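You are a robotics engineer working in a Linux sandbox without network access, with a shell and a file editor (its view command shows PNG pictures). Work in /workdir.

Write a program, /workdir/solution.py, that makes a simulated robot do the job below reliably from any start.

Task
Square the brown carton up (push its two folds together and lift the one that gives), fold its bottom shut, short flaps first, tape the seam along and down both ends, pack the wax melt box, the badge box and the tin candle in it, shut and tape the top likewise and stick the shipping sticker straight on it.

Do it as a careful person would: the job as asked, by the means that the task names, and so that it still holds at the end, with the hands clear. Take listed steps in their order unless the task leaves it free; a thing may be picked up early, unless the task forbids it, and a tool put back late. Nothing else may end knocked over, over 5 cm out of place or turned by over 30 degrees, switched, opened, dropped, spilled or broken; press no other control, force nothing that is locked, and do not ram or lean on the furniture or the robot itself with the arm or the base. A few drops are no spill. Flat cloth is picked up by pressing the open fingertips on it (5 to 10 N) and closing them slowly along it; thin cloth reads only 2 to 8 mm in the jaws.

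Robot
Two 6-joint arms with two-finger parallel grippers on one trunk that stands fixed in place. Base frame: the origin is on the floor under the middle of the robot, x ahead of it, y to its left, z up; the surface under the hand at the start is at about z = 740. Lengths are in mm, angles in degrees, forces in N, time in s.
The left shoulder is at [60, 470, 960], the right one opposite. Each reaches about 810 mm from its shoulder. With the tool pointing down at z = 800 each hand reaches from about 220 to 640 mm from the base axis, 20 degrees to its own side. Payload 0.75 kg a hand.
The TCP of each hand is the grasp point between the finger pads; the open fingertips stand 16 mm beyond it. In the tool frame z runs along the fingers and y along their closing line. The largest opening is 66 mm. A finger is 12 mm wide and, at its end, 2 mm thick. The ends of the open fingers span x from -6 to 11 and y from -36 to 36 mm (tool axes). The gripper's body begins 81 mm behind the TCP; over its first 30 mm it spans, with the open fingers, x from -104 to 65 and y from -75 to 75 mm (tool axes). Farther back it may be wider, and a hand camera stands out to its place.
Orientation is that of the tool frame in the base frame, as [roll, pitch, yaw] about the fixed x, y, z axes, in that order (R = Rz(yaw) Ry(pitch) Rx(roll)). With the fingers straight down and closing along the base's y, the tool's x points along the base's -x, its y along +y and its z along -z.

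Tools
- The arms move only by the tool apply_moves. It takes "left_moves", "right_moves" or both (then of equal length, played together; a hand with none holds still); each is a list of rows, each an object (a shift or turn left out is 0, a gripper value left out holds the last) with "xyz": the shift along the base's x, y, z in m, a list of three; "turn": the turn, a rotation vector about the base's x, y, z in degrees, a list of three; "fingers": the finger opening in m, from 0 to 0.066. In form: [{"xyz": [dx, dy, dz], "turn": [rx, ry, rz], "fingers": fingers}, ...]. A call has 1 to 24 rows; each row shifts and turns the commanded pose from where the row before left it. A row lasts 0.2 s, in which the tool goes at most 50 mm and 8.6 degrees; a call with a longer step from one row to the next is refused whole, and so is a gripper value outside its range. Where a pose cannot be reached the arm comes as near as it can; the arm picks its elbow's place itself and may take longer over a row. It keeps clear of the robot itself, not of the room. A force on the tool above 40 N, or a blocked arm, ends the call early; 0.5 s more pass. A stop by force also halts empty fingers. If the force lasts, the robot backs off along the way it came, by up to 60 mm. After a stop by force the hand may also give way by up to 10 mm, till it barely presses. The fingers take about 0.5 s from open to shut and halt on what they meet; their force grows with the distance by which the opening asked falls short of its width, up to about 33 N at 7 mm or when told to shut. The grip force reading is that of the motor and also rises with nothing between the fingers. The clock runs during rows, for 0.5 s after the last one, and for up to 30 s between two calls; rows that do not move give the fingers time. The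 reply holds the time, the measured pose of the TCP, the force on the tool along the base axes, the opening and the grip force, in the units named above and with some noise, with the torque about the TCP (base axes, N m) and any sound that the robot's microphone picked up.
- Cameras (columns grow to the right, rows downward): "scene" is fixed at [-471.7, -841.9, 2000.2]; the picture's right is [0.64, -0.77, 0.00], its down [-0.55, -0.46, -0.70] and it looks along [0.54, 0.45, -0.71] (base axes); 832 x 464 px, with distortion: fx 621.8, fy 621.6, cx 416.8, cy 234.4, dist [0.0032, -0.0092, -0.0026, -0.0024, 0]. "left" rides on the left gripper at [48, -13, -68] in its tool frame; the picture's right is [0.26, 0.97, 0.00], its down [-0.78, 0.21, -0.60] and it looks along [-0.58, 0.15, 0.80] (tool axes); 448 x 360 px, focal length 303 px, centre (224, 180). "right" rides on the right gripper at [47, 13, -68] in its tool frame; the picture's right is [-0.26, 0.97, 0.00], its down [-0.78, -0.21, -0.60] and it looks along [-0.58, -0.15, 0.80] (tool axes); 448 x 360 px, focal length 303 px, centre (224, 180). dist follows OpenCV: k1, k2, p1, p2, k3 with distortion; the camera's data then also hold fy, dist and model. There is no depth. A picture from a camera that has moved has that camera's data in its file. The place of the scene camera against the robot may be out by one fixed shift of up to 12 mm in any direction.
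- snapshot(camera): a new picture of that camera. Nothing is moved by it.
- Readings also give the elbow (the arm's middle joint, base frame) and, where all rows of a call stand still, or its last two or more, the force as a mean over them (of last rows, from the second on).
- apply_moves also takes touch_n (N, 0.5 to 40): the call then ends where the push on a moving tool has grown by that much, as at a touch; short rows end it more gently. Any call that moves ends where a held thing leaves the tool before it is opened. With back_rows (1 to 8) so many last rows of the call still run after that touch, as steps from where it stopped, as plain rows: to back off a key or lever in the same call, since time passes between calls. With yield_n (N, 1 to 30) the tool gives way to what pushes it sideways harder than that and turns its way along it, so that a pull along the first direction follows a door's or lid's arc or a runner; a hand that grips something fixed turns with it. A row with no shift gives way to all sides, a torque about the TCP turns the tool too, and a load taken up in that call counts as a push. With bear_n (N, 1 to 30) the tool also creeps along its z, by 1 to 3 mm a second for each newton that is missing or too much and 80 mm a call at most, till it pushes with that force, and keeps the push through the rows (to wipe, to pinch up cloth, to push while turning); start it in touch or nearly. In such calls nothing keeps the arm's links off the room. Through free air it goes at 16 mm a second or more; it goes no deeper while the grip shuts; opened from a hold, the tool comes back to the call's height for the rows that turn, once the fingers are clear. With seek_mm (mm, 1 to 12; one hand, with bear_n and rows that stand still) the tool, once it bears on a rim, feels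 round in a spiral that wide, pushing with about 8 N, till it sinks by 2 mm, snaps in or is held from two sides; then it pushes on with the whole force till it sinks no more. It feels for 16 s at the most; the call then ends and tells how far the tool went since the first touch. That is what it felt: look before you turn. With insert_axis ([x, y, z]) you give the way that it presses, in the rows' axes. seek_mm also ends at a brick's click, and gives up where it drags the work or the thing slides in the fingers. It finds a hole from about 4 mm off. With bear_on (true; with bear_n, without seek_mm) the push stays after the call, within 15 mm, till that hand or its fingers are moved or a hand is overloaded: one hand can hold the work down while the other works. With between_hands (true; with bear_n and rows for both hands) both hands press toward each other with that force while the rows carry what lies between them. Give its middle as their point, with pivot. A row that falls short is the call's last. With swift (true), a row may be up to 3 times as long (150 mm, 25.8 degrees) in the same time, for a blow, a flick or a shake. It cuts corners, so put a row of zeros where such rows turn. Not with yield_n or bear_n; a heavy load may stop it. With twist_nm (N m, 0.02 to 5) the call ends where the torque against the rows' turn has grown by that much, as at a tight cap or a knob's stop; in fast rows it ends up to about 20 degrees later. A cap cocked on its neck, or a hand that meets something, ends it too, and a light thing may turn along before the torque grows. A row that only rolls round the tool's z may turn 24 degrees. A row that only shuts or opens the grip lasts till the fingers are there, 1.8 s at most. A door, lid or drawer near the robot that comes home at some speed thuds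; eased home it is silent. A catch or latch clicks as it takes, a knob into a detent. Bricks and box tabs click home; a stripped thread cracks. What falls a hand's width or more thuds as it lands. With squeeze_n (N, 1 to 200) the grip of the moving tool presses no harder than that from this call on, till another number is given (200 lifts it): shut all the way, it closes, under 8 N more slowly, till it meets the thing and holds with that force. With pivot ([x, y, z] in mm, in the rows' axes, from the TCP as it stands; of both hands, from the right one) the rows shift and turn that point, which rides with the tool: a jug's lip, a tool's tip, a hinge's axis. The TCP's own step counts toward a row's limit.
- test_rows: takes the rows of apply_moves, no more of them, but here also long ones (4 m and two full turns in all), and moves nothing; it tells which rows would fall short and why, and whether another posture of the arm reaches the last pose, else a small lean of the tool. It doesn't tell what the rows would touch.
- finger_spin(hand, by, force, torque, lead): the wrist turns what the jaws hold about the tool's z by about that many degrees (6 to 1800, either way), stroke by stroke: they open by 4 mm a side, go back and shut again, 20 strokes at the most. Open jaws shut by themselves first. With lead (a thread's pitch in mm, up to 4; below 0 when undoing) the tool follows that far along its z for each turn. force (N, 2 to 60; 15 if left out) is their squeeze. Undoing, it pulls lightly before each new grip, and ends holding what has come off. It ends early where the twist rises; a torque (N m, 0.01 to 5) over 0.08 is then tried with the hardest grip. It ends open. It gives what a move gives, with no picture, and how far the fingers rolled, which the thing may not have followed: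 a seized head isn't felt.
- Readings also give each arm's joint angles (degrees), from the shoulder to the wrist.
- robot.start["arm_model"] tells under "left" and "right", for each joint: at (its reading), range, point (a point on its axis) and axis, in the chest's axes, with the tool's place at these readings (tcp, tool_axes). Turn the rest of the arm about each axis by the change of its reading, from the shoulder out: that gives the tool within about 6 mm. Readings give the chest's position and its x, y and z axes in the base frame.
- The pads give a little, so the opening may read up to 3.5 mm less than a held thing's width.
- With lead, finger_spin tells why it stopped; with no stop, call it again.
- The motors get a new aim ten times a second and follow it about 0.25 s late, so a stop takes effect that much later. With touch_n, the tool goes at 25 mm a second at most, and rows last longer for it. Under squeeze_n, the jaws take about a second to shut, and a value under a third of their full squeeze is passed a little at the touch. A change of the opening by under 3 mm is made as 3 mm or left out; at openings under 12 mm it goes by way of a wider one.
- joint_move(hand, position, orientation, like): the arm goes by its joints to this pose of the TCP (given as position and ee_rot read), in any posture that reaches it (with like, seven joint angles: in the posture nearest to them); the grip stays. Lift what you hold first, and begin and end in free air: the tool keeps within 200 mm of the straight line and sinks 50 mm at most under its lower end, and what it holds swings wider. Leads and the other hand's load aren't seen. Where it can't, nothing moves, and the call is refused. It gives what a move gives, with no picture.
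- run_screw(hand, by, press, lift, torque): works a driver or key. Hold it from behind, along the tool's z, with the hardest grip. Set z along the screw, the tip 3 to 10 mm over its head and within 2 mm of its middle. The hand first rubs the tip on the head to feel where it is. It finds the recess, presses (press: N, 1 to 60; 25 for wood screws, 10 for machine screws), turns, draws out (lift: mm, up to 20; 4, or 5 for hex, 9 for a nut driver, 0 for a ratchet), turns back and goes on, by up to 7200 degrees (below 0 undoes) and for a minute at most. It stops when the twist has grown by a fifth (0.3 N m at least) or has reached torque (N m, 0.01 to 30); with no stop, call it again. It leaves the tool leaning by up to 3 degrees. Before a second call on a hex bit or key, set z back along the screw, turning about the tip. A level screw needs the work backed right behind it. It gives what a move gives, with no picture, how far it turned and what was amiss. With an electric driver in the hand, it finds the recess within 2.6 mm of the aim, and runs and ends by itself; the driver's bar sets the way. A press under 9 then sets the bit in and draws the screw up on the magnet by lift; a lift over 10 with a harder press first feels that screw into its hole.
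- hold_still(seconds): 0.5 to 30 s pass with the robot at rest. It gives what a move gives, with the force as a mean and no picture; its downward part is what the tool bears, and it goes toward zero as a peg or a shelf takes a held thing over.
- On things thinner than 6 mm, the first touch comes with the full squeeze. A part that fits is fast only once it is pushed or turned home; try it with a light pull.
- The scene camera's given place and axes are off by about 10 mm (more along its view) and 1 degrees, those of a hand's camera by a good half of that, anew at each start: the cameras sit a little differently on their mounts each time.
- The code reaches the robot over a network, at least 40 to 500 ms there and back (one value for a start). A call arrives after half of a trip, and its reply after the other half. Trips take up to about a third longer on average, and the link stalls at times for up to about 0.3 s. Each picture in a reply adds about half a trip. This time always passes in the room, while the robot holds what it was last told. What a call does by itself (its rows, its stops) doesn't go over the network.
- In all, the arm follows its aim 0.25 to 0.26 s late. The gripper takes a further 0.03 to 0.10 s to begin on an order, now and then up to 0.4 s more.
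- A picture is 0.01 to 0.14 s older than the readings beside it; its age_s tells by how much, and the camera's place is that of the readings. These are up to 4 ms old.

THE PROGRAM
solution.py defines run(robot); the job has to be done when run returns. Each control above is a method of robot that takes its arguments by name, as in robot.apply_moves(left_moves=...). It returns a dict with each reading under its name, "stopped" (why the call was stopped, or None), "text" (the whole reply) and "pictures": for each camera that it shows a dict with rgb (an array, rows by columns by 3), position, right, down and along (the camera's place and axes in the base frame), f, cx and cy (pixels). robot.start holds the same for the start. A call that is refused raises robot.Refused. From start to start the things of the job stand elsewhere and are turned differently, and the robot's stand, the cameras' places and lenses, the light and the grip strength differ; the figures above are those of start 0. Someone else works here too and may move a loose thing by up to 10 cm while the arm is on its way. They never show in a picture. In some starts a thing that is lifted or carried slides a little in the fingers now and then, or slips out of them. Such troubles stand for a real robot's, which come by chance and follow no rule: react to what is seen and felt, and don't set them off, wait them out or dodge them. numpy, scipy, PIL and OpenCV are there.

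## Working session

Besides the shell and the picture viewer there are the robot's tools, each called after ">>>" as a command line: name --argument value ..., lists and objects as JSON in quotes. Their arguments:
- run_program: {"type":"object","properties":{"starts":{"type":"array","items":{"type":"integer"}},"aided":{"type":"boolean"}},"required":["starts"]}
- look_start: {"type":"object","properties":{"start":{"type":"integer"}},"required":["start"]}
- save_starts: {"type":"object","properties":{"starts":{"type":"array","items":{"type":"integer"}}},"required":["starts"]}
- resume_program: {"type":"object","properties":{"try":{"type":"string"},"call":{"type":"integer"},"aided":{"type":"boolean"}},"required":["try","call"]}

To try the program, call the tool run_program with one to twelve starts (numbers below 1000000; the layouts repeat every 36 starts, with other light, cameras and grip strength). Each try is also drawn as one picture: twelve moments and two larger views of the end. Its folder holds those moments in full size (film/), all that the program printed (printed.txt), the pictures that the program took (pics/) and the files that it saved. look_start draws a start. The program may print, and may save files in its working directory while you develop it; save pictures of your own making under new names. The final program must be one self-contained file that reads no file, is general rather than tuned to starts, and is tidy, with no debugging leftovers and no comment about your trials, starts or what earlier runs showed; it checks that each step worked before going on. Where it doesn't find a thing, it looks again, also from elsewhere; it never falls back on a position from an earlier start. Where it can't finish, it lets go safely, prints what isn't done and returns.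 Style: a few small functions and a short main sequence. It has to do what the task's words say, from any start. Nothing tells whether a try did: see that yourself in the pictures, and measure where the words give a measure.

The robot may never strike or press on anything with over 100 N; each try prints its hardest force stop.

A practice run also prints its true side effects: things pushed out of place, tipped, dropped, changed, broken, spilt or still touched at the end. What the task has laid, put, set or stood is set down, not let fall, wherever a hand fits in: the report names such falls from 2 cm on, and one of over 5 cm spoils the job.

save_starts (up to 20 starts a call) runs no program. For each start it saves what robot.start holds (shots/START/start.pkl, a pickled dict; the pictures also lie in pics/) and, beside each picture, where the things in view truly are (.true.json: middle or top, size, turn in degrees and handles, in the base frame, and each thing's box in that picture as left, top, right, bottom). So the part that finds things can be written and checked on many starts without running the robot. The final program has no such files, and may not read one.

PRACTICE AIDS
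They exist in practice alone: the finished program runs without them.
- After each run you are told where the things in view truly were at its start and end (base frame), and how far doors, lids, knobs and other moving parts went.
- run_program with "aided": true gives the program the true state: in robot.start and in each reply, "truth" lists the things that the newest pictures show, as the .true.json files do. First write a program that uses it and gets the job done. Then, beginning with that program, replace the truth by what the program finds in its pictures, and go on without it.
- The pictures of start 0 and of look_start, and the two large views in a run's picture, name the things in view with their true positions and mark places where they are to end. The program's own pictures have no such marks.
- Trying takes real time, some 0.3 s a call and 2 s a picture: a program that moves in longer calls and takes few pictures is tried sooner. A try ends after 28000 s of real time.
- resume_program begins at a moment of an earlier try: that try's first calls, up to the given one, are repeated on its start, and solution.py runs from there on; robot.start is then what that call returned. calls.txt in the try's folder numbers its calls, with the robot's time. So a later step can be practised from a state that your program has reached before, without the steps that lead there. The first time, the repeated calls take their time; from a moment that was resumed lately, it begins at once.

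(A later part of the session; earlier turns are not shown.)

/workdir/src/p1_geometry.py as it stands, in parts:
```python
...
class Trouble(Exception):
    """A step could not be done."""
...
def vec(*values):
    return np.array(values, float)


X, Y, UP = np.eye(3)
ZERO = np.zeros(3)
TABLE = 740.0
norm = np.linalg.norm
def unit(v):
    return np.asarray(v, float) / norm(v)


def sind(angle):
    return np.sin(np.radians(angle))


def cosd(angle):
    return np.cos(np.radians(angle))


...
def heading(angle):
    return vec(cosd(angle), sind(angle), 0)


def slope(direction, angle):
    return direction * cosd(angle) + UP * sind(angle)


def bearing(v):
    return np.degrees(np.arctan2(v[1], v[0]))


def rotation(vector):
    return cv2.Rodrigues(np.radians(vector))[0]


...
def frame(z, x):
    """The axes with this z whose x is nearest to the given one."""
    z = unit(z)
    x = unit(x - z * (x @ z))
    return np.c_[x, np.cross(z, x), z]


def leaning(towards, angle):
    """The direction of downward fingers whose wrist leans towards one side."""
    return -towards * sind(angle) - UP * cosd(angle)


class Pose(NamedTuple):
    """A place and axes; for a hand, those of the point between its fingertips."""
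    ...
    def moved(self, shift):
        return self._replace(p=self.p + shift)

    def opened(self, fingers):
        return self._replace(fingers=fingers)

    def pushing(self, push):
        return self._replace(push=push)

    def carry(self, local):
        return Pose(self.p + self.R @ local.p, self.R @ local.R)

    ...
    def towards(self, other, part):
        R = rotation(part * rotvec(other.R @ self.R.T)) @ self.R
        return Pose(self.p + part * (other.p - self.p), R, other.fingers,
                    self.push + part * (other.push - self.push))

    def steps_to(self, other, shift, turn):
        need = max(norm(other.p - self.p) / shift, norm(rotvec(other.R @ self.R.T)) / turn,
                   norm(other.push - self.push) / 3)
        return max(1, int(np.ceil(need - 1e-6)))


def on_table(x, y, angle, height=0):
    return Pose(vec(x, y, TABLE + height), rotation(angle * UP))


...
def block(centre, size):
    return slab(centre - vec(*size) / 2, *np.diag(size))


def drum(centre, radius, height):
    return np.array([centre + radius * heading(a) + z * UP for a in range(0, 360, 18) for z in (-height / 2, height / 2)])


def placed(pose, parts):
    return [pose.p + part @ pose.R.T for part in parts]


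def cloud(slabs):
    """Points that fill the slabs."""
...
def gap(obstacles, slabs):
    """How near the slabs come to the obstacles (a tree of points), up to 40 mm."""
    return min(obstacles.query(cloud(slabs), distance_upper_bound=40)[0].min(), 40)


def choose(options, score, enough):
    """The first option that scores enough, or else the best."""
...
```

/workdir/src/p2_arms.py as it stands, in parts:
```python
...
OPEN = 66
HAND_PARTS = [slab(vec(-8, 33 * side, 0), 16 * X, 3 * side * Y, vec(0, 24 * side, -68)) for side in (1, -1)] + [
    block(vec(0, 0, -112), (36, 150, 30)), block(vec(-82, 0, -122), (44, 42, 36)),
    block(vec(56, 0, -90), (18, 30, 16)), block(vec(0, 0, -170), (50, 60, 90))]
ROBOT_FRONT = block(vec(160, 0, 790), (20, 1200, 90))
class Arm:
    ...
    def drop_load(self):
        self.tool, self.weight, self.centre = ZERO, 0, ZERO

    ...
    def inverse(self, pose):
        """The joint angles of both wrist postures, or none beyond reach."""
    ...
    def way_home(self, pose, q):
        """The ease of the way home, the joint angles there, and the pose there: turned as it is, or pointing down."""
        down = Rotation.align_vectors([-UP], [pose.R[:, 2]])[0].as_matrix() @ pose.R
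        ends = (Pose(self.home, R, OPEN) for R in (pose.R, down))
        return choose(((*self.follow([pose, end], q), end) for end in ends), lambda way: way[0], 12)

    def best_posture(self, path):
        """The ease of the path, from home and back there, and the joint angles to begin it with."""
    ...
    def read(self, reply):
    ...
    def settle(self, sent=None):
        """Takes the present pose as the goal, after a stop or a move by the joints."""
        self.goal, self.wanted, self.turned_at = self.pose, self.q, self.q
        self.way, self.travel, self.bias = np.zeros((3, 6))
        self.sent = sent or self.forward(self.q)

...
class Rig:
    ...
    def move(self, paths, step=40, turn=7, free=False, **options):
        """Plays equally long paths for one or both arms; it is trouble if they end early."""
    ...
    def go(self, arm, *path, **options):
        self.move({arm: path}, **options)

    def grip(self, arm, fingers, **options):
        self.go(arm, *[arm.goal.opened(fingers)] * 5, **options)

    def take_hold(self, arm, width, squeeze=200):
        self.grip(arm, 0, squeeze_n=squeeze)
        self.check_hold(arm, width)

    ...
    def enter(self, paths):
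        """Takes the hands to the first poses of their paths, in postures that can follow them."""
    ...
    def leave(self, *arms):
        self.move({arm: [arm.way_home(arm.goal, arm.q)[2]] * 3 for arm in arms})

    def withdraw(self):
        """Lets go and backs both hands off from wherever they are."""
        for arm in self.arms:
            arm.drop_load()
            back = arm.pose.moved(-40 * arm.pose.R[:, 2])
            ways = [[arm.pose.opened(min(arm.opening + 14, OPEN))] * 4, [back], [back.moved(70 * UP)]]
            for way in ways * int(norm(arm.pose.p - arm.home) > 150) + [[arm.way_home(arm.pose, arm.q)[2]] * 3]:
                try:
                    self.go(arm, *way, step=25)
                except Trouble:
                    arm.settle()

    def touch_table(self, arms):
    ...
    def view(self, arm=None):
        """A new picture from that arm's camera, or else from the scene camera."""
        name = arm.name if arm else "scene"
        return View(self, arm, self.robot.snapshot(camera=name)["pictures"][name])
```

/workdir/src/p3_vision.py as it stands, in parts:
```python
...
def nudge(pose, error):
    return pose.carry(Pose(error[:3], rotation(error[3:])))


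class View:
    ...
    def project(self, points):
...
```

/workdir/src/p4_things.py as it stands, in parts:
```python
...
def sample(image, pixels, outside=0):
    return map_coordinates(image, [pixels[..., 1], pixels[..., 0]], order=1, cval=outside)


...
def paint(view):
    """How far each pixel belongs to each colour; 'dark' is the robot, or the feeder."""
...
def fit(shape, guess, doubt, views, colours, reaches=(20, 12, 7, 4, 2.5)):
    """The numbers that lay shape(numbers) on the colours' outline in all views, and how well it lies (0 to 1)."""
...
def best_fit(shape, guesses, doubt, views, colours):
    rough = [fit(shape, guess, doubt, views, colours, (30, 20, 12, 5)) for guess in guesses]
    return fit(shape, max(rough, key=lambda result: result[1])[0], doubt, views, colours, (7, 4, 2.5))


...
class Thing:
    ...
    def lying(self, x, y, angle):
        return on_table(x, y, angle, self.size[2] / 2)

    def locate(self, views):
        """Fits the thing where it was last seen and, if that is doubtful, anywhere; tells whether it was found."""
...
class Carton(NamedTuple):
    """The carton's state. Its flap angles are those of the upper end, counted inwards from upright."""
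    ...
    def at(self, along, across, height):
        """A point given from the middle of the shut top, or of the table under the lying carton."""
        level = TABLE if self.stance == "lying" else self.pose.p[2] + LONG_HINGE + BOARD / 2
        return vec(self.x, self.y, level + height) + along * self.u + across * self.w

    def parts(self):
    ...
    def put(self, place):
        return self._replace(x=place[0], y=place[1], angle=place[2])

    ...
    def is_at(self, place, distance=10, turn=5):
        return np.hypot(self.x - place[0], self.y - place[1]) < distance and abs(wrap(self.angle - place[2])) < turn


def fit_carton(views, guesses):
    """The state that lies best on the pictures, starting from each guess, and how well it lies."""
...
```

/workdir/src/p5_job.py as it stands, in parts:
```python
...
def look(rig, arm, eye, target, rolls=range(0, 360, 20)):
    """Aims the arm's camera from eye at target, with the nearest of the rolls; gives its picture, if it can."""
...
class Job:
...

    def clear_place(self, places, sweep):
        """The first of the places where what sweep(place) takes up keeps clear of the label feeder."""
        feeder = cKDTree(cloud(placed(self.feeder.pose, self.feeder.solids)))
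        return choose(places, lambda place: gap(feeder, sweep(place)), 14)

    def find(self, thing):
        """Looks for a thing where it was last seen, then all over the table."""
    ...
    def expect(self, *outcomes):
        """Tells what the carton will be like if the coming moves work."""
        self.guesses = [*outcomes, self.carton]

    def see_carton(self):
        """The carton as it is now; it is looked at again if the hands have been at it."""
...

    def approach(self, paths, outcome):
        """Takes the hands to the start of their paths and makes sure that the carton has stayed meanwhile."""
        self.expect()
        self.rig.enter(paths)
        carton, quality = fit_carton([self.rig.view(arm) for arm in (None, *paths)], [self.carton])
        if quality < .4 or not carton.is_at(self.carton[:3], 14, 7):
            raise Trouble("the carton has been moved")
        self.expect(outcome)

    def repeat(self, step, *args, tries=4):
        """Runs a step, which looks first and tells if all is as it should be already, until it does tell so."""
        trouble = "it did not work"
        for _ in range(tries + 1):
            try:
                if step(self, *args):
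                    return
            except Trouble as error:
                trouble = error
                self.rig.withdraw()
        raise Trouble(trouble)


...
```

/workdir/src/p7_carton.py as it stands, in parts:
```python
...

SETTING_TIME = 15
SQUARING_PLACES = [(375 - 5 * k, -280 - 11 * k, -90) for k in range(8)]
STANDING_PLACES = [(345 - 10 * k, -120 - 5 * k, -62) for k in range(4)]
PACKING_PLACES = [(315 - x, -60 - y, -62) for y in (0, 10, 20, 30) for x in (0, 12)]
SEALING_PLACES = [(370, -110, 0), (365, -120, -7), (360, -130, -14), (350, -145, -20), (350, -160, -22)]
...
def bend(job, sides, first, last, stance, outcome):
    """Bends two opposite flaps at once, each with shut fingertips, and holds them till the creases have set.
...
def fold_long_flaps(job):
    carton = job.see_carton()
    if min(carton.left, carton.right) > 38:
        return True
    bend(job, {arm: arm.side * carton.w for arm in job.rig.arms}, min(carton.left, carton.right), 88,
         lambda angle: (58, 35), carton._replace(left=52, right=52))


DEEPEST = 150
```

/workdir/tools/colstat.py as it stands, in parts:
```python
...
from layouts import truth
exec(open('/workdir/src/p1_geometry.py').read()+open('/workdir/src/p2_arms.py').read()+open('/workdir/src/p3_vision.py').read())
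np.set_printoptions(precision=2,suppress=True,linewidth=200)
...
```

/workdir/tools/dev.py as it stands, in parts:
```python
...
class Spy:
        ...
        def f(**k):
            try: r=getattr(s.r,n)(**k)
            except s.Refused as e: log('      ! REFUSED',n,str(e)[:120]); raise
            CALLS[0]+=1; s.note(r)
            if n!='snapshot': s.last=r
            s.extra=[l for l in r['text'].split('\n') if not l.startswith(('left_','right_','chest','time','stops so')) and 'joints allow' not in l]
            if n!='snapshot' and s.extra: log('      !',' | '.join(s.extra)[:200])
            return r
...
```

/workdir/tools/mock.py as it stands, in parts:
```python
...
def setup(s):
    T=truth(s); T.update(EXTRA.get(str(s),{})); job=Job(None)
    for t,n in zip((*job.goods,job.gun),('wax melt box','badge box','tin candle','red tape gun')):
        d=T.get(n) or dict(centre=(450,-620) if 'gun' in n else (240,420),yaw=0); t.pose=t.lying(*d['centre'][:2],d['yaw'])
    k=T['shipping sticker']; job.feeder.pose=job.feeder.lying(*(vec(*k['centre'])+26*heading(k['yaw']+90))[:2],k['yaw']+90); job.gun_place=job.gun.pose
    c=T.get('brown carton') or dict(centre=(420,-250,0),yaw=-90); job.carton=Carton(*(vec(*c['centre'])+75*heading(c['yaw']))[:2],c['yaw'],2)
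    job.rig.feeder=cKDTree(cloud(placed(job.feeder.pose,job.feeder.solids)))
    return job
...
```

```bash
cd /workdir; cat tools/e33.py; for n in 44 45 46 47 48; do echo "--- e$n"; cat tools/e$n.py; done; sed -n 195,256p tools/base.py
```

```text
GG=gun_grasp(0,-1,-185); GG=(GG[0]+A(0,0,-4),GG[1])
def run(robot):
    b=Bot(robot); B=truth_box(b)
    u=unit(B['R'][:,0]*A(1,1,0)); w=np.cross(UP,u); c=B['c']*A(1,1,0)+920.5*UP
    Rg=rot(UP,7); o=A(456,-646,769)+Rg@A(141.5,-50.5,0); p,R=held(GG,o,Rg)
    b.go('right',A(400,-400,1040),DOWN,50); b.jump('right',p+200*UP,R)
    b.go('right',p+60*UP,R,50,free=True)
    b.go('right',p+30*UP,R,50,free=True); b.go('right',p,R,50,step=15,free=True)
    b.grip('right',0,6); gun_in_hand(b)
    d=-u; G=lambda a,z,al:held(GG,c+a*u+z*UP,gunR(d,al))
    path=[G(150,-50,92),G(121,-50,92),G(121,5,90),G(100,13,80),G(0,13,60),G(-100,13,45),G(-121,0,42),G(-121,-50,42)]
    Rup=gunR(-az(-55),80)
    P=raise_path(GG,o,Rg,Rup,shift=A(40,120,0))
    pre=held(GG,c+150*u-170*w-20*UP,gunR(-az(-25),90))
    m,Q=trace('right',P+[pre]+path,b.q('right')); log(m,Q[0],Q[-1])
    b.play({'right':P[1:6]},step=20,turn=5,tag='raise'); gunlog(b,'right')
    b.play({'right':P[6:]},step=20,turn=5,tag='raise'); gunlog(b,'right')
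    b.go('right',*pre,free=True,tag='upright'); gunlog(b,'right'); gunlog(b)
    la=rot(UP,150)@u; RL=frame(-la*sind(40)-UP*cosd(40),x=la)
    m,Q=trace('left',[(c-30*u+120*UP,RL),(c-30*u,RL)],b.q('left')); log(m,Q[0],Q[-1],b.q('left'))
    b.go('left',c-30*u+130*UP,RL,66,free=True)
    b.go('left',c-30*u+60*UP,RL,66,free=True)
    b.go('left',c-30*u+3*UP,F=-8*UP,step=8); truth_box(b)
    b.go('left',F=-16*UP); truth_box(b); b.snap('left')
    b.go('right',*held(GG,c+150*u-20*UP,gunR(d,92)),free=True); b.go('right',*path[0],free=True); gunlog(b); gunlog(b,'right')
--- e44
def run(robot):
    global GG
    b=Bot(robot); GG=b.GG; u,w,c=b.box
    G=lambda a,z,al,F=(0,0,0):(*held(GG,c+a*u+z*UP,gunR(-u,al)),None,F)
    loc=lambda o:A((o-c)@u,(o-c)@w,(o-c)[2])
    def mv(*P,tag='',step=5,see=True,**kw):
        b.play({'right':list(P)},step=step,turn=3,quiet=True,**kw); p,R=b.pose('right'); o=p-R@GG[1].T@GG[0]
        t=see_gun(b) if see else None
        log(b.n,tag,'read',loc(o),'true',loc(t[0]) if t else '','F',b.force('right'),'Mz %.2f'%(R[:,2]@b.last['right_ft_torque']),'op',b.last['right_opening'])
        return 'heard' in b.last['text']
    nY=lambda al:-gunR(-u,al)[:,1]
    for F in (3,5,6,7,8,9,10,11,12,14,16):
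        if mv(G(120.5,-50,90,F*nY(90)),tag=f'F{F}',see=F%2): break
        if mv(G(120.5,-47,90,F*nY(90)),G(120.5,-50,90,F*nY(90)),tag=f'F{F} roll',see=0): break
    F+=1
    for a,z,al in ((120.5,-40,90),(120.5,-30,90),(120.5,-20,90),(120.5,-10,88),(120.5,-3,85)): mv(G(a,z,al,F*nY(al)),tag=f'{a} {z} {al}')
    b.go('left',F=(0,0,0)); b.by('left',A(-30,20,40),step=10); b.by('left',A(0,200,30))
    look(b,'left',c+108*u-30*UP,A(-.35,-1,-.55),230)
--- e45
class Tp:
    def __init__(s,b):
        global GG
        s.b=b; GG=b.GG; s.u,s.w,s.c=b.box; s.dw=getattr(b,'dw',0)
    def G(s,a,z,al,F=(0,0,0)): return (*held(GG,s.c+a*s.u+z*UP+s.dw*s.w,gunR(-s.u,al)),None,np.asarray(F,float))
    def loc(s,o): return A((o-s.c)@s.u,(o-s.c)@s.w,(o-s.c)[2])
    def Mz(s): return s.b.pose('right')[1][:,2]@s.b.last['right_ft_torque']
    def mv(s,a,z,al,F=(0,0,0),see=True,step=5,**kw):
        b=s.b; b.dw=s.dw; st=b.play({'right':[s.G(a,z,al,F)]},step=step,turn=3,quiet=True,**kw); p,R=b.pose('right'); o=p-R@GG[1].T@GG[0]
        t=see_gun(b) if see else None
        log(b.n,f'{a} {z} {al}',np.round(A(np.dot(F,s.u),F[2]),1),'read',s.loc(o),'true',s.loc(t[0]) if t else '','F',b.force('right'),'Mz %.2f'%s.Mz(),'op',b.last['right_opening'])
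        s.dw-=.6*s.loc(o)[1]
        return 'heard' in b.last['text']
    def nY(s,al): return -gunR(-s.u,al)[:,1]
def run(robot):
    b=Bot(robot); t=Tp(b); u,w,c=b.box; t.dw=-5
    t.mv(120.5,5,78,5*t.nY(78)); t.mv(114,13,70,1.5*t.nY(70)); t.mv(102,14,66); t.mv(98,12,66,-5*UP); t.mv(90,12,66,-8*UP); t.mv(75,12,66,-8*UP); t.mv(62,12,66,-8*UP)
    b.go('left',F=(0,0,0)); b.by('left',A(-10,10,30),step=10); b.by('left',A(0,130,10))
    RL=frame(-w*sind(50)-UP*cosd(50),x=-w)
    b.go('left',c+58*w+40*UP-10*u,RL,66,free=True); b.go('left',c+58*w+3*UP-10*u,F=-6*UP,step=8); b.go('left',F=-12*UP)
    B=truth_box(b); u=unit(B['R'][:,0]*A(1,1,0)); w=np.cross(UP,u); c=B['c']*A(1,1,0)+920.5*UP; b.box=u,w,c; t.u,t.w,t.c=b.box
    for a,al in ((40,60),(10,54),(-20,48),(-50,42),(-80,38),(-95,36)): t.mv(a,12,al,-7*UP)
    truth_box(b)
--- e46
class Tp:
    def __init__(s,b):
        global GG
        s.b=b; GG=b.GG; s.u,s.w,s.c=b.box; s.dw=getattr(b,'dw',0)
    def G(s,a,z,al,F=(0,0,0)): return (*held(GG,s.c+a*s.u+z*UP+s.dw*s.w,gunR(-s.u,al)),None,np.asarray(F,float))
    def loc(s,o): return A((o-s.c)@s.u,(o-s.c)@s.w,(o-s.c)[2])
    def Mz(s): return s.b.pose('right')[1][:,2]@s.b.last['right_ft_torque']
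    def mv(s,a,z,al,F=(0,0,0),see=True,step=5,**kw):
        b=s.b; b.dw=s.dw; st=b.play({'right':[s.G(a,z,al,F)]},step=step,turn=3,quiet=True,**kw); p,R=b.pose('right'); o=p-R@GG[1].T@GG[0]
        t=see_gun(b) if see else None
        log(b.n,f'{a} {z} {al}',np.round(A(np.dot(F,s.u),F[2]),1),'read',s.loc(o),'true',s.loc(t[0]) if t else '','F',b.force('right'),'Mz %.2f'%s.Mz(),'op',b.last['right_opening'])
        s.dw-=.6*s.loc(o)[1]
        return 'heard' in b.last['text']
    def nY(s,al): return -gunR(-s.u,al)[:,1]
def run(robot):
    b=Bot(robot); t=Tp(b); u,w,c=b.box
    t.mv(-95,10,36,-11*UP,see=0); b.snap('scene')
    t.mv(-60,10,40,-11*UP,see=0); b.snap('scene')
    t.mv(-20,10,46,-11*UP,see=0); b.snap('scene')
    t.mv(40,10,52,-11*UP,see=0); b.snap('scene')
    t.mv(-20,10,46,-11*UP,see=0); b.snap('scene')
    t.mv(-60,10,40,-11*UP,see=0); b.snap('scene')
    t.mv(-100,10,36,-11*UP); b.snap('scene')
--- e47
class Tp:
    def __init__(s,b):
        global GG
        s.b=b; GG=b.GG; s.u,s.w,s.c=b.box; s.dw=getattr(b,'dw',0)
    def G(s,a,z,al,F=(0,0,0)): return (*held(GG,s.c+a*s.u+z*UP+s.dw*s.w,gunR(-s.u,al)),None,np.asarray(F,float))
    def loc(s,o): return A((o-s.c)@s.u,(o-s.c)@s.w,(o-s.c)[2])
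    def Mz(s): return s.b.pose('right')[1][:,2]@s.b.last['right_ft_torque']
    def mv(s,a,z,al,F=(0,0,0),see=True,step=5,**kw):
        b=s.b; b.dw=s.dw; st=b.play({'right':[s.G(a,z,al,F)]},step=step,turn=3,quiet=True,**kw); p,R=b.pose('right'); o=p-R@GG[1].T@GG[0]
        t=see_gun(b) if see else None
        log(b.n,f'{a} {z} {al}',np.round(A(np.dot(F,s.u),F[2]),1),'read',s.loc(o),'true',s.loc(t[0]) if t else '','F',b.force('right'),'Mz %.2f'%s.Mz(),'op',b.last['right_opening'])
        s.dw-=.6*s.loc(o)[1]
        return 'heard' in b.last['text']
    def nY(s,al): return -gunR(-s.u,al)[:,1]
def run(robot):
    b=Bot(robot); t=Tp(b); u,w,c=b.box
    for a,z,al,F in ((-112,10,34,-11*UP),(-122,10,32,-10*UP),(-130,10,30,-7*UP),(-132,4,30,-2*UP),(-130,-8,30,2*u),(-128,-12,30,4*u),(-128,-12,30,6*u),(-128,-12,30,8*u),(-128,-25,30,8*u),(-128,-40,30,8*u),(-128,-55,30,8*u)):
        t.mv(a,z,al,F)
--- e48
class Tp:
    def __init__(s,b):
        global GG
        s.b=b; GG=b.GG; s.u,s.w,s.c=b.box; s.dw=getattr(b,'dw',0)
    def G(s,a,z,al,F=(0,0,0)): return (*held(GG,s.c+a*s.u+z*UP+s.dw*s.w,gunR(-s.u,al)),None,np.asarray(F,float))
    def loc(s,o): return A((o-s.c)@s.u,(o-s.c)@s.w,(o-s.c)[2])
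    def Mz(s): return s.b.pose('right')[1][:,2]@s.b.last['right_ft_torque']
    def mv(s,a,z,al,F=(0,0,0),see=True,step=5,**kw):
        b=s.b; b.dw=s.dw; st=b.play({'right':[s.G(a,z,al,F)]},step=step,turn=3,quiet=True,**kw); p,R=b.pose('right'); o=p-R@GG[1].T@GG[0]
        t=see_gun(b) if see else None
        log(b.n,f'{a} {z} {al}',np.round(A(np.dot(F,s.u),F[2]),1),'read',s.loc(o),'true',s.loc(t[0]) if t else '','F',b.force('right'),'Mz %.2f'%s.Mz(),'op',b.last['right_opening'])
        s.dw-=.6*s.loc(o)[1]
        return 'heard' in b.last['text']
    def nY(s,al): return -gunR(-s.u,al)[:,1]
def run(robot):
    b=Bot(robot); t=Tp(b); u,w,c=b.box
    for al in (32,36,40,44,48,52,56,60,64):
        t.mv(-128,-48,al,4*u,see=al%8==0)
        if 'snap' in b.last['text']: break
    t.mv(-140,-48,al); t.mv(-160,-30,al); t.mv(-170,30,al); t.mv(-170,80,al,step=20)
    b.go('left',F=(0,0,0)); b.by('left',A(0,10,40),step=10); b.by('left',A(0,150,30)); b.by('right',A(100,-250,0)); b.snap('scene')
    look(b,'left',c-108*u-30*UP,A(.6,-.7,-.7),230)
    look(b,'left',c+108*u-30*UP,A(-.35,-1,-.55),230); truth_box(b)
        if any(n in T for n in ('left wall','right wall','back wall')) and sum('flap' in n for n in T)>=3: break
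    else:
        log('   box not seen'); return getattr(b,'B',None)
    th=[T[n]['now'] if n!='back wall' else 180-T[n]['now'] for n in ('left wall','right wall','back wall') if n in T][0]
    e=A(cosd(th),0,sind(th)); H=[A(-105,0,0),A(105,0,0),A(105,0,0)+150*e,A(-105,0,0)+150*e]; M=[];W=[]; fl={}
    for k,n in enumerate(['front','right','back','left']):
        d=unit(H[(k+1)%4]-H[k]); c=(H[k]+H[(k+1)%4])/2+1.75*np.cross([0,1,0],d); key='brown carton' if k==0 else n+' wall'
        if key in T: M.append(c); W.append(T[key]['centre'])
        for end,sg in (('top',1),('bottom',-1)):
            t=T.get(f'{n} {end} flap')
            if t: M.append(c+sg*A(0,(51,47)[k%2],0)); W.append(t['pivot']); fl[n+' '+end]=t['now']
    M=np.array(M);W=np.array(W); R=Rot.align_vectors(W-W.mean(0),M-M.mean(0))[0].as_matrix(); o=W.mean(0)-R@M.mean(0)
    c=o+R@(75*e)
    log('   box o',o,'c',c,'u az %.1f'%np.degrees(np.arctan2(R[1,0],R[0,0])),'uz %.2f vz %.2f'%(R[2,0],R[2,1]),'th',th)
    b.B=dict(o=o,R=R,th=th,c=c,flaps=fl); return b.B
def az(a): return A(cosd(a),sind(a),0)

def trace(h,poses,q=None):
    """smallest joint margin along the poses, and the joint path, for the better wrist branch"""
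    out=[]
    for q0 in (ik(h,poses[0][0]-16*poses[0][1][:,2],poses[0][1]) if q is None else [q]):
        Q=[q0]
        for a,c in zip(poses,poses[1:]):
            n=apart(a,c,30,10)
            for k in range(1,n+1):
                p,R=between(a,c,k/n); S=ik(h,p-16*R[:,2],R)
                if not S: Q.append(LIM[:,1]+99); break
                S=[Q[-1]+(x-Q[-1]+180)%360-180 for x in S]; Q.append(min(S,key=lambda x:np.abs(x-Q[-1]).sum()))
        out.append((min(margin(x) for x in Q),np.array(Q)))
    return max(out,key=lambda x:x[0]) if out else (-999,None)

GG=gun_grasp(0,-1,-191)
def gun_in_hand(b):
    b.tool['right']=GG[1].T@(-GG[0])+A(0,0,16); b.load['right']=(4,GG[1].T@(A(-115,50,0)-GG[0])+A(0,0,16))
def gunlog(b,cam='scene'):
    b.T={}; b.snap(cam); t=b.T.get('red tape gun')
    p,R=b.pose('right'); Rg=R@GG[1].T; o=p-Rg@GG[0]
    log('   read roller',o,'centre',o+Rg@A(-141.5,50.5,0),'X',Rg[:,0]*100)
    if t: log('   true centre',t['centre'],'X',unit(np.array(t['centre'])-t['handles'][0])*100 if 'handles' in t else '',t['yaw'],t['tilt'],[(k,v) for k,v in t.items() if k not in('name','centre','size','yaw','tilt','foot_top_z','handles','box')])
    for n,t in b.T.items():
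        if 'tape' in n and 'gun' not in n: log('   ',t)
GUNPTS=np.array([[x,y,z] for z in (-29,27) for x,y in [(12.5*cosd(a),12.5*sind(a)) for a in range(0,360,30)]+[(-108.5+53.5*cosd(a),59.5+53.5*sind(a)) for a in range(0,360,30)]]+[[-187,18,-29],[-187,72,-29],[-294,33,-15]])
def raise_path(G,o,Rg,Rup,shift=np.zeros(3),n=10):
    """hand poses that raise the lying gun (roller at o) with its lowest point on the table"""
    out=[]; g0=o+Rg@G[0]
    for t in np.linspace(0,1,n+1):
        R=between((o,Rg),(o,Rup),t)[1]; r=g0+shift*t-R@G[0]
        r[2]=TABLE-(GUNPTS@R.T)[:,2].min()+2*min(1,t*4)+30*max(0,t-.6)/.4
        out.append(held(G,r,R))
    return out
def true_gun(t,Rg):
    from scipy.optimize import least_squares
    hv=np.array(t['handles'][0])-t['centre']
    def f(x):
        R=Rot.from_rotvec(x,degrees=True).as_matrix()@Rg
        return np.r_[R@A(-89,-17,0)-hv,np.degrees(np.arccos(R[2,2]))-t['tilt'],x*.1]
    R=Rot.from_rotvec(least_squares(f,np.zeros(3)).x,degrees=True).as_matrix()@Rg
    return t['centre']+R@A(141.5,-50.5,0),R
def see_gun(b,cams=('left','scene','right')):
    for cam in cams:
        b.T={}; b.snap(cam); t=b.T.get('red tape gun')
        if t: return true_gun(t,b.pose('right')[1]@GG[1].T)
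```

```bash
cd /workdir; cat > /tmp/l.py <<'E'
import sys; sys.argv=['x']; sys.path.insert(0,'tools')
src=open('tools/mock.py').read().split("if __name__")[0]; exec(src)
for s in range(36):
    j=setup(s); g=j.gun.pose; f=j.feeder.pose
    P=cloud(placed(g,[block(ZERO,j.gun.size)]))
    print(s,'gun',g.p[:2],round(bearing(g.R[:,0])),'ymax',round(P[:,1].max()),'feeder',f.p[:2],round(bearing(f.R[:,0])),'carton',np.array(j.carton[:3]))
E
python3 /tmp/l.py
```

```text
0 gun [ 506. -491.] -8 ymax -408 feeder [498. 140.] -13 carton [ 372. -223.  -79.]
1 gun [ 450. -620.] 0 ymax -558 feeder [490. 198.] 21 carton [ 471. -170.  -95.]
2 gun [ 450. -620.] 0 ymax -558 feeder [565. 178.] -2 carton [ 420. -325.  -90.]
3 gun [ 450. -620.] 0 ymax -558 feeder [353. 216.] -4 carton [ 342. -253.  -91.]
4 gun [ 450. -620.] 0 ymax -558 feeder [496. 240.] 16 carton [ 420. -325.  -90.]
5 gun [ 450. -620.] 0 ymax -558 feeder [530. 140.] 0 carton [ 419. -230.  -90.]
6 gun [ 450. -620.] 0 ymax -558 feeder [467. 201.] -14 carton [ 389. -183. -105.]
7 gun [ 450. -620.] 0 ymax -558 feeder [471. 150.] 18 carton [ 359. -271.  -76.]
8 gun [ 334. -598.] 23 ymax -481 feeder [497. -14.] -6 carton [ 289. -320.  -84.]
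9 gun [ 402. -680.] -16 ymax -578 feeder [507.  60.] 16 carton [ 425. -328.  -57.]
10 gun [ 450. -620.] 0 ymax -558 feeder [579. 149.] -1 carton [ 320. -144.  -83.]
11 gun [ 450. -620.] 0 ymax -558 feeder [464. 292.] -5 carton [ 418. -151. -103.]
12 gun [ 450. -620.] 0 ymax -558 feeder [580. 240.] 0 carton [ 469. -130.  -90.]
13 gun [ 443. -577.] 20 ymax -466 feeder [536.   3.] 2 carton [ 338. -281. -113.]
14 gun [ 439. -399.] 25 ymax -278 feeder [482. 245.] 29 carton [384. -96. -89.]
15 gun [ 450. -620.] 0 ymax -558 feeder [655. 161.] 16 carton [ 449. -179.  -67.]
16 gun [ 430. -467.] -7 ymax -386 feeder [489. 222.] -7 carton [ 420. -325.  -90.]
17 gun [ 450. -620.] 0 ymax -558 feeder [480. 290.] 0 carton [ 351. -134.  -89.]
18 gun [ 450. -620.] 0 ymax -558 feeder [563. 165.] 5 carton [ 315. -195.  -80.]
19 gun [ 450. -620.] 0 ymax -558 feeder [595. 184.] 2 carton [ 479. -141.  -76.]
20 gun [ 454. -571.] 19 ymax -462 feeder [551.   5.] 2 carton [ 420. -325.  -90.]
21 gun [ 450. -620.] 0 ymax -558 feeder [527. 209.] 1 carton [ 420. -325.  -90.]
22 gun [ 499. -502.] 3 ymax -432 feeder [477. 220.] 15 carton [ 448. -223.  -55.]
23 gun [ 450. -620.] 0 ymax -558 feeder [620.  93.] -3 carton [ 511. -209.  -82.]
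24 gun [ 450. -620.] 0 ymax -558 feeder [413. 116.] -6 carton [ 455. -343.  -83.]
25 gun [ 450. -620.] 0 ymax -558 feeder [573. 133.] 31 carton [ 420. -325.  -90.]
26 gun [ 450. -620.] 0 ymax -558 feeder [553.  95.] 14 carton [ 388. -215.  -75.]
27 gun [ 450. -620.] 0 ymax -558 feeder [619.  61.] -3 carton [ 420. -325.  -90.]
28 gun [ 450. -620.] 0 ymax -558 feeder [547. 296.] -2 carton [ 420. -325.  -90.]
29 gun [ 450. -620.] 0 ymax -558 feeder [580. 240.] 0 carton [ 451. -153.  -84.]
30 gun [ 379. -330.] 9 ymax -244 feeder [585. 210.] -1 carton [397.  18.  -2.]
31 gun [ 408. -609.] 19 ymax -500 feeder [502. 122.] 9 carton [ 420. -325.  -90.]
32 gun [ 450. -620.] 0 ymax -558 feeder [530.  90.] 0 carton [ 419. -280.  -90.]
33 gun [ 450. -620.] 0 ymax -558 feeder [580. 290.] 0 carton [469. -80. -90.]
34 gun [ 450. -620.] 0 ymax -558 feeder [637.  87.] -23 carton [ 420. -325.  -90.]
35 gun [ 504. -456.] 24 ymax -337 feeder [535. 105.] -21 carton [ 441. -197.  -88.]
```

```bash
cd /workdir; cat > src/p8_tape.py <<'E'


# ---------------------------------------------------------------- the tape gun

GUN_PARKING = on_table(420, -650, 5, 29)
GUN_GRASP = Pose(vec(-43.5, -17, -19), frame(-UP, -X))
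ROLLER = vec(141.5, -50.5, 0)
GUN_OUTLINE = np.vstack([drum(ROLLER - UP, 12.5, 56), drum(vec(33, 9, -1), 53.5, 56),
                         [(-45, -32, -29), (-45, 22, -29), (-152, -17, -15)]])
# The roller's place along the seam and over the top, the gun's pitch, and the push along the seam and upwards.
UP_THE_FAR_END = [(120.5, -50, 90, -3, 0), (120.5, -50, 90, -9, 0), (120.5, -30, 90, -9, 0), (120.5, -12, 88, -9, 0),
                  (120.5, -1, 85, -9, -1), (120.5, 7, 78, -5, -1), (114, 15, 70, -1.5, -.5), (102, 15, 66, 0, 0),
                  (98, 13, 66, 0, -7), (90, 13, 66, 0, -11), (76, 13, 66, 0, -11), (62, 13, 66, 0, -11)]
ALONG_AND_DOWN = [(40, 13, 60, 0, -11), (10, 13, 54, 0, -11), (-20, 13, 48, 0, -11), (-50, 13, 42, 0, -11),
                  (-80, 13, 38, 0, -11), (-100, 13, 36, 0, -11), (-120, 12, 34, 0, -10), (-128, 12, 33, 0, -7),
                  (-130, 6, 33, 0, -2), (-128, -6, 33, 2, 0), (-126, -10, 33, 8, 0), (-126, -24, 33, 8, 0),
                  (-126, -36, 33, 8, 0), (-126, -48, 33, 8, 0)]
CUTTING = [(-126, -46, pitch, 4, 0) for pitch in range(38, 67, 4)]


def grasp_gun(job, way):
    """Takes the lying gun by its handle, in a posture that can follow the way."""
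    rig, arm, gun, before = job.rig, job.rig.right, job.gun, job.gun.pose
    rig.enter({arm: [before.carry(GUN_GRASP).moved(130 * UP).opened(OPEN), *way]})
    if not gun.locate([rig.view(arm), rig.view()]) or before.steps_to(gun.pose, 12, 6) > 1:
        raise Trouble("the tape gun has been moved")
    grasp = gun.pose.carry(GUN_GRASP).opened(50)
    rig.go(arm, grasp.moved(50 * UP), free=True)
    rig.go(arm, grasp, step=15)
    rig.take_hold(arm, 20)


def release_gun(job, place):
    rig, arm = job.rig, job.rig.right
    rig.grip(arm, 50)
    rig.go(arm, arm.goal.moved(110 * UP))
    rig.leave(arm)
    job.gun.pose = place


def slide_gun(job, place):
    job.find(job.gun)
    if job.gun.pose.steps_to(place, 25, 12) == 1:
        return True
    way = [job.gun.pose.carry(GUN_GRASP).moved(3 * UP), place.carry(GUN_GRASP).moved(3 * UP), place.carry(GUN_GRASP)]
    grasp_gun(job, way)
    job.rig.go(job.rig.right, *way, step=15, turn=4)
    release_gun(job, place)


def upright_gun(roller, u, pitch):
    axes = frame(np.cross(u, UP), slope(u, -pitch))
    return Pose(roller - axes @ ROLLER, axes)


def raising(lying):
    """The gun's way to upright. Its nose stays on the table, since carried level it would swivel in the fingers."""
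    hand, way = lying.carry(GUN_GRASP).p, []
    for part in np.linspace(0, 1, 11):
        axes = lying.towards(upright_gun(ZERO, heading(-55), 80), part).R
        x, y, _ = hand + part * vec(76, 124, 0) - axes @ GUN_GRASP.p
        lift = np.interp(part, (0, .25, .6, 1), (0, 2, 2, 32))
        way.append(Pose(vec(x, y, TABLE + lift - (GUN_OUTLINE @ axes[2]).min()), axes))
    return way


def rolling(carton, hold, along, height, pitch, forward=0, upward=0):
    """The hand's pose for the roller to press on the carton there."""
    gun = upright_gun(carton.at(along, 0, height), carton.u, pitch)
    return gun.carry(hold).pushing(forward * carton.u + upward * UP)


def bear_gun(arm, hold):
    arm.tool, arm.centre, arm.weight = *placed(hold.inverse(), [ROLLER, vec(26, 0, 0)]), 4


def see_hold(job, hold):
    """Measures how the gun really sits in the hand, and makes sure that the carton has stayed."""
    rig, gun = job.rig, job.rig.right.pose.carry(hold.inverse())
    views = look(rig, rig.left, vec(380, 230, 1110), (gun.p + job.carton.pose.p) / 2) + [rig.view(rig.right), rig.view()]
    errors, quality = fit(lambda n: placed(nudge(gun, n), job.gun.parts), np.zeros(6), (4, 4, 4, 2, 4, 2), views,
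                          job.gun.colours)
    job.check_carton(views)
    return nudge(gun, errors).inverse().carry(rig.right.pose) if quality > .4 else hold


def holding_paths(carton):
    """The left hand first holds both long flaps down, then, out of the gun's way, only the carton."""
    across = Pose(carton.at(-40, 0, 4), frame(leaning(heading(carton.angle + 150), 40), heading(carton.angle + 150)))
    aside = Pose(carton.at(-10, 58, 4), frame(leaning(carton.w, 50), -carton.w))
    return ([across.moved(130 * UP).opened(OPEN), across.moved(65 * UP), across.pushing(-8 * UP), across.pushing(-16 * UP)],
            [across, across.moved(30 * UP + 10 * carton.w), across.moved(40 * UP + 130 * carton.w), aside.moved(40 * UP),
             aside.pushing(-6 * UP), aside.pushing(-12 * UP)])


def run_gun(job, hold):
    """Rolls the tape up the far end, along the seam and down the near end, and tilts the gun there till it cuts."""
    rig, (left, right), carton = job.rig, job.rig.arms, job.carton
    first, second = holding_paths(carton)
    aside = 0

    def roll(*step):
        nonlocal aside
        rig.go(right, rolling(carton, hold, *step).moved(aside * carton.w), step=5, turn=3)
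        aside -= .6 * (right.pose.p + right.pose.R @ right.tool - carton.pose.p) @ carton.w

    rig.enter({left: first + second})
    rig.go(left, first[1], free=True)
    rig.go(left, *first[2:], step=8)
    rig.go(right, rolling(carton, hold, 150, -50, 88), rolling(carton, hold, 135, -50, 88), step=15, free=True)
    rig.heard = ""
    for step in UP_THE_FAR_END:
        roll(*step)
    rig.go(left, *second[:4], step=25)
    rig.go(left, *second[4:], step=8)
    for step in ALONG_AND_DOWN:
        roll(*step)
    for step in CUTTING:
        roll(*step)
        if "snap" in rig.heard:
            break


def lay_gun_down(job, way, hold):
    """From anywhere on the carton, back along the way that it was raised."""
    rig, (left, right), carton = job.rig, job.rig.arms, job.carton
    if right.opening > 12 and right.weight:
        roller = right.pose.p + right.pose.R @ right.tool
        off = right.pose.moved(30 * unit(roller - carton.pose.p))
        if abs((roller - carton.pose.p) @ carton.w) < 60:
            above = off.moved(max(0, carton.at(0, 0, 60)[2] - roller[2]) * UP)
            rig.go(right, off, above, step=15)
            rig.back_off(left)
            rig.go(right, way[-2].carry(hold).moved(80 * UP), step=25)
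        reached = np.argmin([norm(pose.carry(hold).p - right.goal.p) for pose in way[:-1]])
        rig.go(right, *[pose.carry(hold) for pose in way[reached::-1]], step=20, turn=5)
        right.drop_load()
        release_gun(job, way[0])


def is_taped(job):
    """Whether the pictures show tape all along the seam."""
    seam = np.array([job.carton.at(along, 0, 0) for along in range(-100, 101, 8)])
    shown = [sample(paint(view)["tape"], view.project(seam)) for view in job.views]
    return min(job.carton.left, job.carton.right) > 80 and np.max(shown, axis=0).min() > .5


def tape(job):
    rig, arm, carton = job.rig, job.rig.right, job.see_carton()
    if is_taped(job):
        return True
    job.repeat(slide_gun, GUN_PARKING)
    beside = upright_gun(carton.at(150, -170, -20), heading(carton.angle - 25), 90)
    way, hold = raising(job.gun.pose) + [beside, upright_gun(carton.at(150, 0, -20), carton.u, 88)], GUN_GRASP
    grasp_gun(job, [pose.carry(hold) for pose in way[:2]])
    way[:11] = raising(job.gun.pose)
    bear_gun(arm, hold)
    try:
        rig.go(arm, *[pose.carry(hold) for pose in way[1:]], step=20, turn=5, free=True)
        hold = see_hold(job, hold)
        bear_gun(arm, hold)
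        job.expect(carton._replace(left=90, right=90, near=90, far=90))
        run_gun(job, hold)
    finally:
        lay_gun_down(job, way, hold)
E
cat > src/p8b_label.py <<'E'


# ---------------------------------------------------------------- the shut carton

TURNING_PLACES = [(330, -110 - 15 * k, 0) for k in range(9)]
LABELLING_PLACES = [(390, -110 - 20 * k, 0) for k in range(10)]


def clasping_paths(job, carton, place, turning):
    """Both hands' paths to hold the carton by its long sides and take it to the place, turned over or not."""
    def tips(arm, part, lift, off=0, push=9):
        x, y, angle = carton[:3] + part * (vec(*place) - carton[:3])
        turn, inward = 180 * part * turning, -arm.side * Y
        lean = 12 - turn / 7.5
        height = 108 * sind(turn) + max(126 * cosd(turn), -54 * cosd(turn)) if turning else carton.pose.p[2] - TABLE
        body = on_table(x, y, angle, height + lift).carry(Pose(ZERO, rotation(turn * Y)))
        hand = Pose(-(80 + off) * inward + (0 if turning else 32) * UP, frame(slope(inward, -lean), UP if turning else -UP))
        return body.carry(hand).opened(OPEN).pushing(push * body.R @ inward)

    lift = 20 if turning else 5
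    return {arm: [tips(arm, 0, 150, 50, 0), tips(arm, 0, 0, 20, 0), tips(arm, 0, 0, 0, 0), tips(arm, 0, 0),
                  *[tips(arm, part, lift) for part in np.linspace(0, 1, 13)],
                  tips(arm, 1, -3), tips(arm, 1, 0, 0, 0), tips(arm, 1, 0, 20, 0), tips(arm, 1, 170, 40, 0)]
            for arm in job.rig.arms}


def clasp(job, place, turning=False):
    rig, carton = job.rig, job.carton
    paths = clasping_paths(job, carton, place, turning)
    job.approach(paths, Carton(*place, stance="upright") if turning else carton.put(place))
    for first, last, step in ((1, 2, 30), (2, 4, 8), (4, -4, 20), (-4, -2, 8), (-2, None, 25)):
        rig.move({arm: path[first:last] for arm, path in paths.items()}, step=step, turn=6, free=first == 1)
    rig.leave(*rig.arms)


def turn_over(job):
    """Turns the carton end over end onto its taped bottom; first it is moved, if there is no room for that."""
    carton = job.see_carton()
    if carton.stance == "upright":
        return True

    def sweep(start, place):
        path = clasping_paths(job, start, place, True)[job.rig.left]
        flared = Carton(*place, left=-70, right=-70, stance="upright")
        return [part for pose in path[1:-1] for part in placed(pose, HAND_PARTS)] + flared.parts()

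    place = job.clear_place(TURNING_PLACES, lambda place: sweep(carton.put(place), place))
    clasp(job, place, turning=carton.is_at(place) or job.room(sweep(carton, place)) > 12)


def open_out(job):
    """Bends the long top flaps outwards, to make room for the hand."""
    carton = job.see_carton()
    if max(carton.left, carton.right) < -30:
        return True
    bend(job, {arm: arm.side * carton.w for arm in job.rig.arms}, max(carton.left, carton.right), -70,
         lambda angle: (58, 20), carton._replace(left=-42, right=-42))


# ---------------------------------------------------------------- the sticker

STICKER_ACROSS = 30
PEELING = [(0, 0), (-10, 3), (-30, 10), (-55, 30), (-80, 70), (-90, 130)]  # along the sticker, and up
LAYING = [(-25, 130), (-25, 85), (-25, 55), (-28, 45), (-34, 35), (-39, 25), (-42, 16), (-44, 9), (-45, 4)]
LETTING_GO = [(-49, 4), (-54, 5), (-60, 7), (-75, 13), (-100, 40), (-110, 120)]


def sticking_path(job, carton, side, twist):
    """From the feeder to the carton; the fingers take the sticker's free end, straight on or over a corner."""
    axes = frame(slope(X, -25), side * Y)
    grasp = Pose(-26 * np.sign(twist) * Y, rotation(twist * slope(X, 65)) @ axes)
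    peel = [job.feeder.pose.carry(Pose(vec(along - 71, 0, 37.5 + up), np.eye(3))).carry(grasp) for along, up in PEELING]
    lay = [Pose(carton.at(along, STICKER_ACROSS, up), carton.pose.R @ rotation(5 * Y)).carry(grasp)
           for along, up in LAYING + LETTING_GO]
    before = peel[0].moved(-45 * peel[0].R[:, 2])
    return [before.moved(110 * UP).opened(OPEN), before.opened(30), *peel, *lay]


def sticker_on(job):
    """The sticker's place along and across the carton's top and its turn there, if it is seen."""
    carton = job.carton

    def shape(numbers):
        pose = Pose(carton.at(*numbers[:2], .5), rotation((carton.angle + numbers[2]) * UP))
        return placed(pose, [block(ZERO, (114, 76, .2))])

    numbers, quality = best_fit(shape, [(0, STICKER_ACROSS, 0)], (20, 20, 15), job.views, ("white",))
    return numbers if quality > .5 else None


def label(job):
    rig, (left, right), carton = job.rig, job.rig.arms, job.see_carton()
    if sticker_on(job) is not None:
        return True
    job.find(job.feeder)

    def leeway_of(option):
        there, path = option[0], sticking_path(job, *option)
        obstacles = cKDTree(cloud(there.parts() + [ROBOT_FRONT]))
        room = min(gap(obstacles, placed(pose, HAND_PARTS)) for pose in path[1:7])
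        return min(room, left.best_posture(path)[0] + 8) if room > 8 else room - 50

    places = [carton] + [carton.put(place) for place in LABELLING_PLACES if job.room(carton.put(place).parts()) > 14]
    there, *grasp = choose(((there, side, twist) for twists in ((0,), (30, -30), (55, -55)) for there in places
                            for twist in twists for side in (1, -1)), leeway_of, 14)
    if not carton.is_at(there[:3], 15, 8):
        return clasp(job, there[:3])
    path = sticking_path(job, carton, *grasp)
    rig.enter({left: path})
    rig.go(left, path[1], free=True)
    rig.go(left, path[2], step=10, free=True)
    rig.grip(left, 0)
    rig.go(left, *path[3:9], step=12, free=True)
    lay, let_go = path[9:8 + len(LAYING)], path[8 + len(LAYING):]
    presses = [Pose(carton.at(along, STICKER_ACROSS, 1), frame(leaning(-carton.w, 25), carton.w)) for along in (26, 0, -22, -42, 40)]
    job.approach({right: [presses[0].moved(100 * UP - 110 * carton.w).opened(OPEN), *presses]}, carton)
    rig.go(left, lay[0], free=True)
    rig.go(left, *lay[1:], step=6)
    rig.go(right, presses[0].moved(40 * UP).opened(20), free=True)
    for k, press in enumerate(presses):
        rig.go(right, press.moved(12 * UP), press.pushing(-10 * UP), step=6)
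        if k == 1:
            rig.grip(left, 10)
            rig.go(left, *let_go[:-1], step=6)
            rig.go(left, let_go[-1])
        rig.go(right, press.moved(12 * UP), step=6)
    rig.go(right, presses[-1].moved(100 * UP))
    rig.leave(left, right)
E
python3 - <<'E'
import re
def sub(f,a,b):
    s=open(f).read(); assert s.count(a)==1,(f,a,s.count(a)); open(f,'w').write(s.replace(a,b))
sub('src/p2_arms.py','''    def withdraw(self):
        """Lets go and backs both hands off from wherever they are."""
        for arm in self.arms:
            arm.drop_load()
            back = arm.pose.moved(-40 * arm.pose.R[:, 2])
            ways = [[arm.pose.opened(min(arm.opening + 14, OPEN))] * 4, [back], [back.moved(70 * UP)]]
            for way in ways * int(norm(arm.pose.p - arm.home) > 150) + [[arm.way_home(arm.pose, arm.q)[2]] * 3]:
                try:
                    self.go(arm, *way, step=25)
                except Trouble:
                    arm.settle()
''','''    def back_off(self, *arms):
        """Lets go and takes the hands home from wherever they are."""
        for arm in arms:
            arm.drop_load()
            back = arm.pose.moved(-40 * arm.pose.R[:, 2])
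            ways = [[arm.pose.opened(min(arm.opening + 14, OPEN))] * 4, [back], [back.moved(70 * UP)]]
            for way in ways * int(norm(arm.pose.p - arm.home) > 150) + [[arm.way_home(arm.pose, arm.q)[2]] * 3]:
                try:
                    self.go(arm, *way, step=25)
                except Trouble:
                    arm.settle()
''')
sub('src/p5_job.py','self.rig.withdraw()','self.rig.back_off(*self.rig.arms)')
sub('src/p5_job.py','''    def clear_place(self, places, sweep):
        """The first of the places where what sweep(place) takes up keeps clear of the label feeder."""
        feeder = cKDTree(cloud(placed(self.feeder.pose, self.feeder.solids)))
        return choose(places, lambda place: gap(feeder, sweep(place)), 14)
''','''    def room(self, slabs):
        """How far the slabs keep from the label feeder and the tape gun."""
        solids = [solid for thing in (self.feeder, self.gun) for solid in placed(thing.pose, thing.solids)]
        return gap(cKDTree(cloud(solids)), slabs)

    def clear_place(self, places, sweep):
        """The first of the places where there is room for what sweep(place) takes up."""
        return choose(places, lambda place: self.room(sweep(place)), 14)
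''')
sub('src/p5_job.py','''    def approach(self, paths, outcome):
        """Takes the hands to the start of their paths and makes sure that the carton has stayed meanwhile."""
        self.expect()
        self.rig.enter(paths)
        carton, quality = fit_carton([self.rig.view(arm) for arm in (None, *paths)], [self.carton])
        if quality < .4 or not carton.is_at(self.carton[:3], 14, 7):
            raise Trouble("the carton has been moved")
        self.expect(outcome)
''','''    def check_carton(self, views):
        self.expect()
        carton, quality = fit_carton(views, [self.carton])
        if quality < .4 or not carton.is_at(self.carton[:3], 14, 7):
            raise Trouble("the carton has been moved")

    def approach(self, paths, outcome):
        """Takes the hands to the start of their paths and makes sure that the carton has stayed meanwhile."""
        self.expect()
        self.rig.enter(paths)
        self.check_carton([self.rig.view(arm) for arm in (None, *paths)])
        self.expect(outcome)
''')
sub('src/p7_carton.py','\n\nDEEPEST = 150\n','')
sub('src/p7_carton.py','SETTING_TIME = 15\n','SETTING_TIME = 15\nDEEPEST = 150\n')
sub('src/p7_carton.py','''    if min(carton.left, carton.right) > 38:
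        return True
    bend(job, {arm: arm.side * carton.w for arm in job.rig.arms}, min(carton.left, carton.right), 88,
         lambda angle: (58, 35), carton._replace(left=52, right=52))
''','''    bend(job, {arm: arm.side * carton.w for arm in job.rig.arms}, min(carton.left, carton.right), 88,
         lambda angle: (58, max(35, 14 - angle)), carton._replace(left=52, right=52))


def shut_flaps(job, places):
    """Folds the short flaps at one of the places, then the long ones where they can be taped."""
    carton = job.see_carton()
    if min(carton.left, carton.right) > 44:
        return True
    if max(carton.left, carton.right) < 30:
        job.repeat(drag, places)
        job.repeat(fold_short_flaps)
    job.repeat(drag, SEALING_PLACES)
    fold_long_flaps(job)
''')
E
cat > src/p9_main.py <<'E'


# ---------------------------------------------------------------- the job

def clear_the_bench(job):
    job.repeat(slide_gun, GUN_PARKING)
    for good in sorted(job.goods, key=lambda good: norm(good.pose.p - job.rig.left.shoulder)):
        job.repeat(park, good)


def erect(job):
    job.repeat(square_up)


def stand(job):
    job.repeat(stand_on_end)


def shut_bottom(job):
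    job.repeat(shut_flaps, STANDING_PLACES)


def tape_bottom(job):
    job.repeat(tape, tries=2)


def flip(job):
    job.repeat(turn_over)


def flare(job):
    job.repeat(open_out)


def fill(job):
    for good in job.goods:
        job.repeat(pack, good)


def shut_top(job):
    job.repeat(shut_flaps, PACKING_PLACES)


def tape_top(job):
    job.repeat(tape, tries=2)


def gun_back(job):
    job.repeat(slide_gun, job.gun_place)


def sticker(job):
    job.repeat(label)


STEPS = [find_everything, clear_the_bench, erect, stand, shut_bottom, tape_bottom, flip, flare, fill, shut_top, tape_top, gun_back, sticker]
E
ls src; python3 -c "print(sorted(['p8_tape.py','p8b_label.py','p9_main.py']))"
```

```text
p1_geometry.py
p2_arms.py
p3_vision.py
p4_things.py
p5_job.py
p6_goods.py
p7_carton.py
p8_tape.py
p8b_label.py
p9_main.py
['p8_tape.py', 'p8b_label.py', 'p9_main.py']
```

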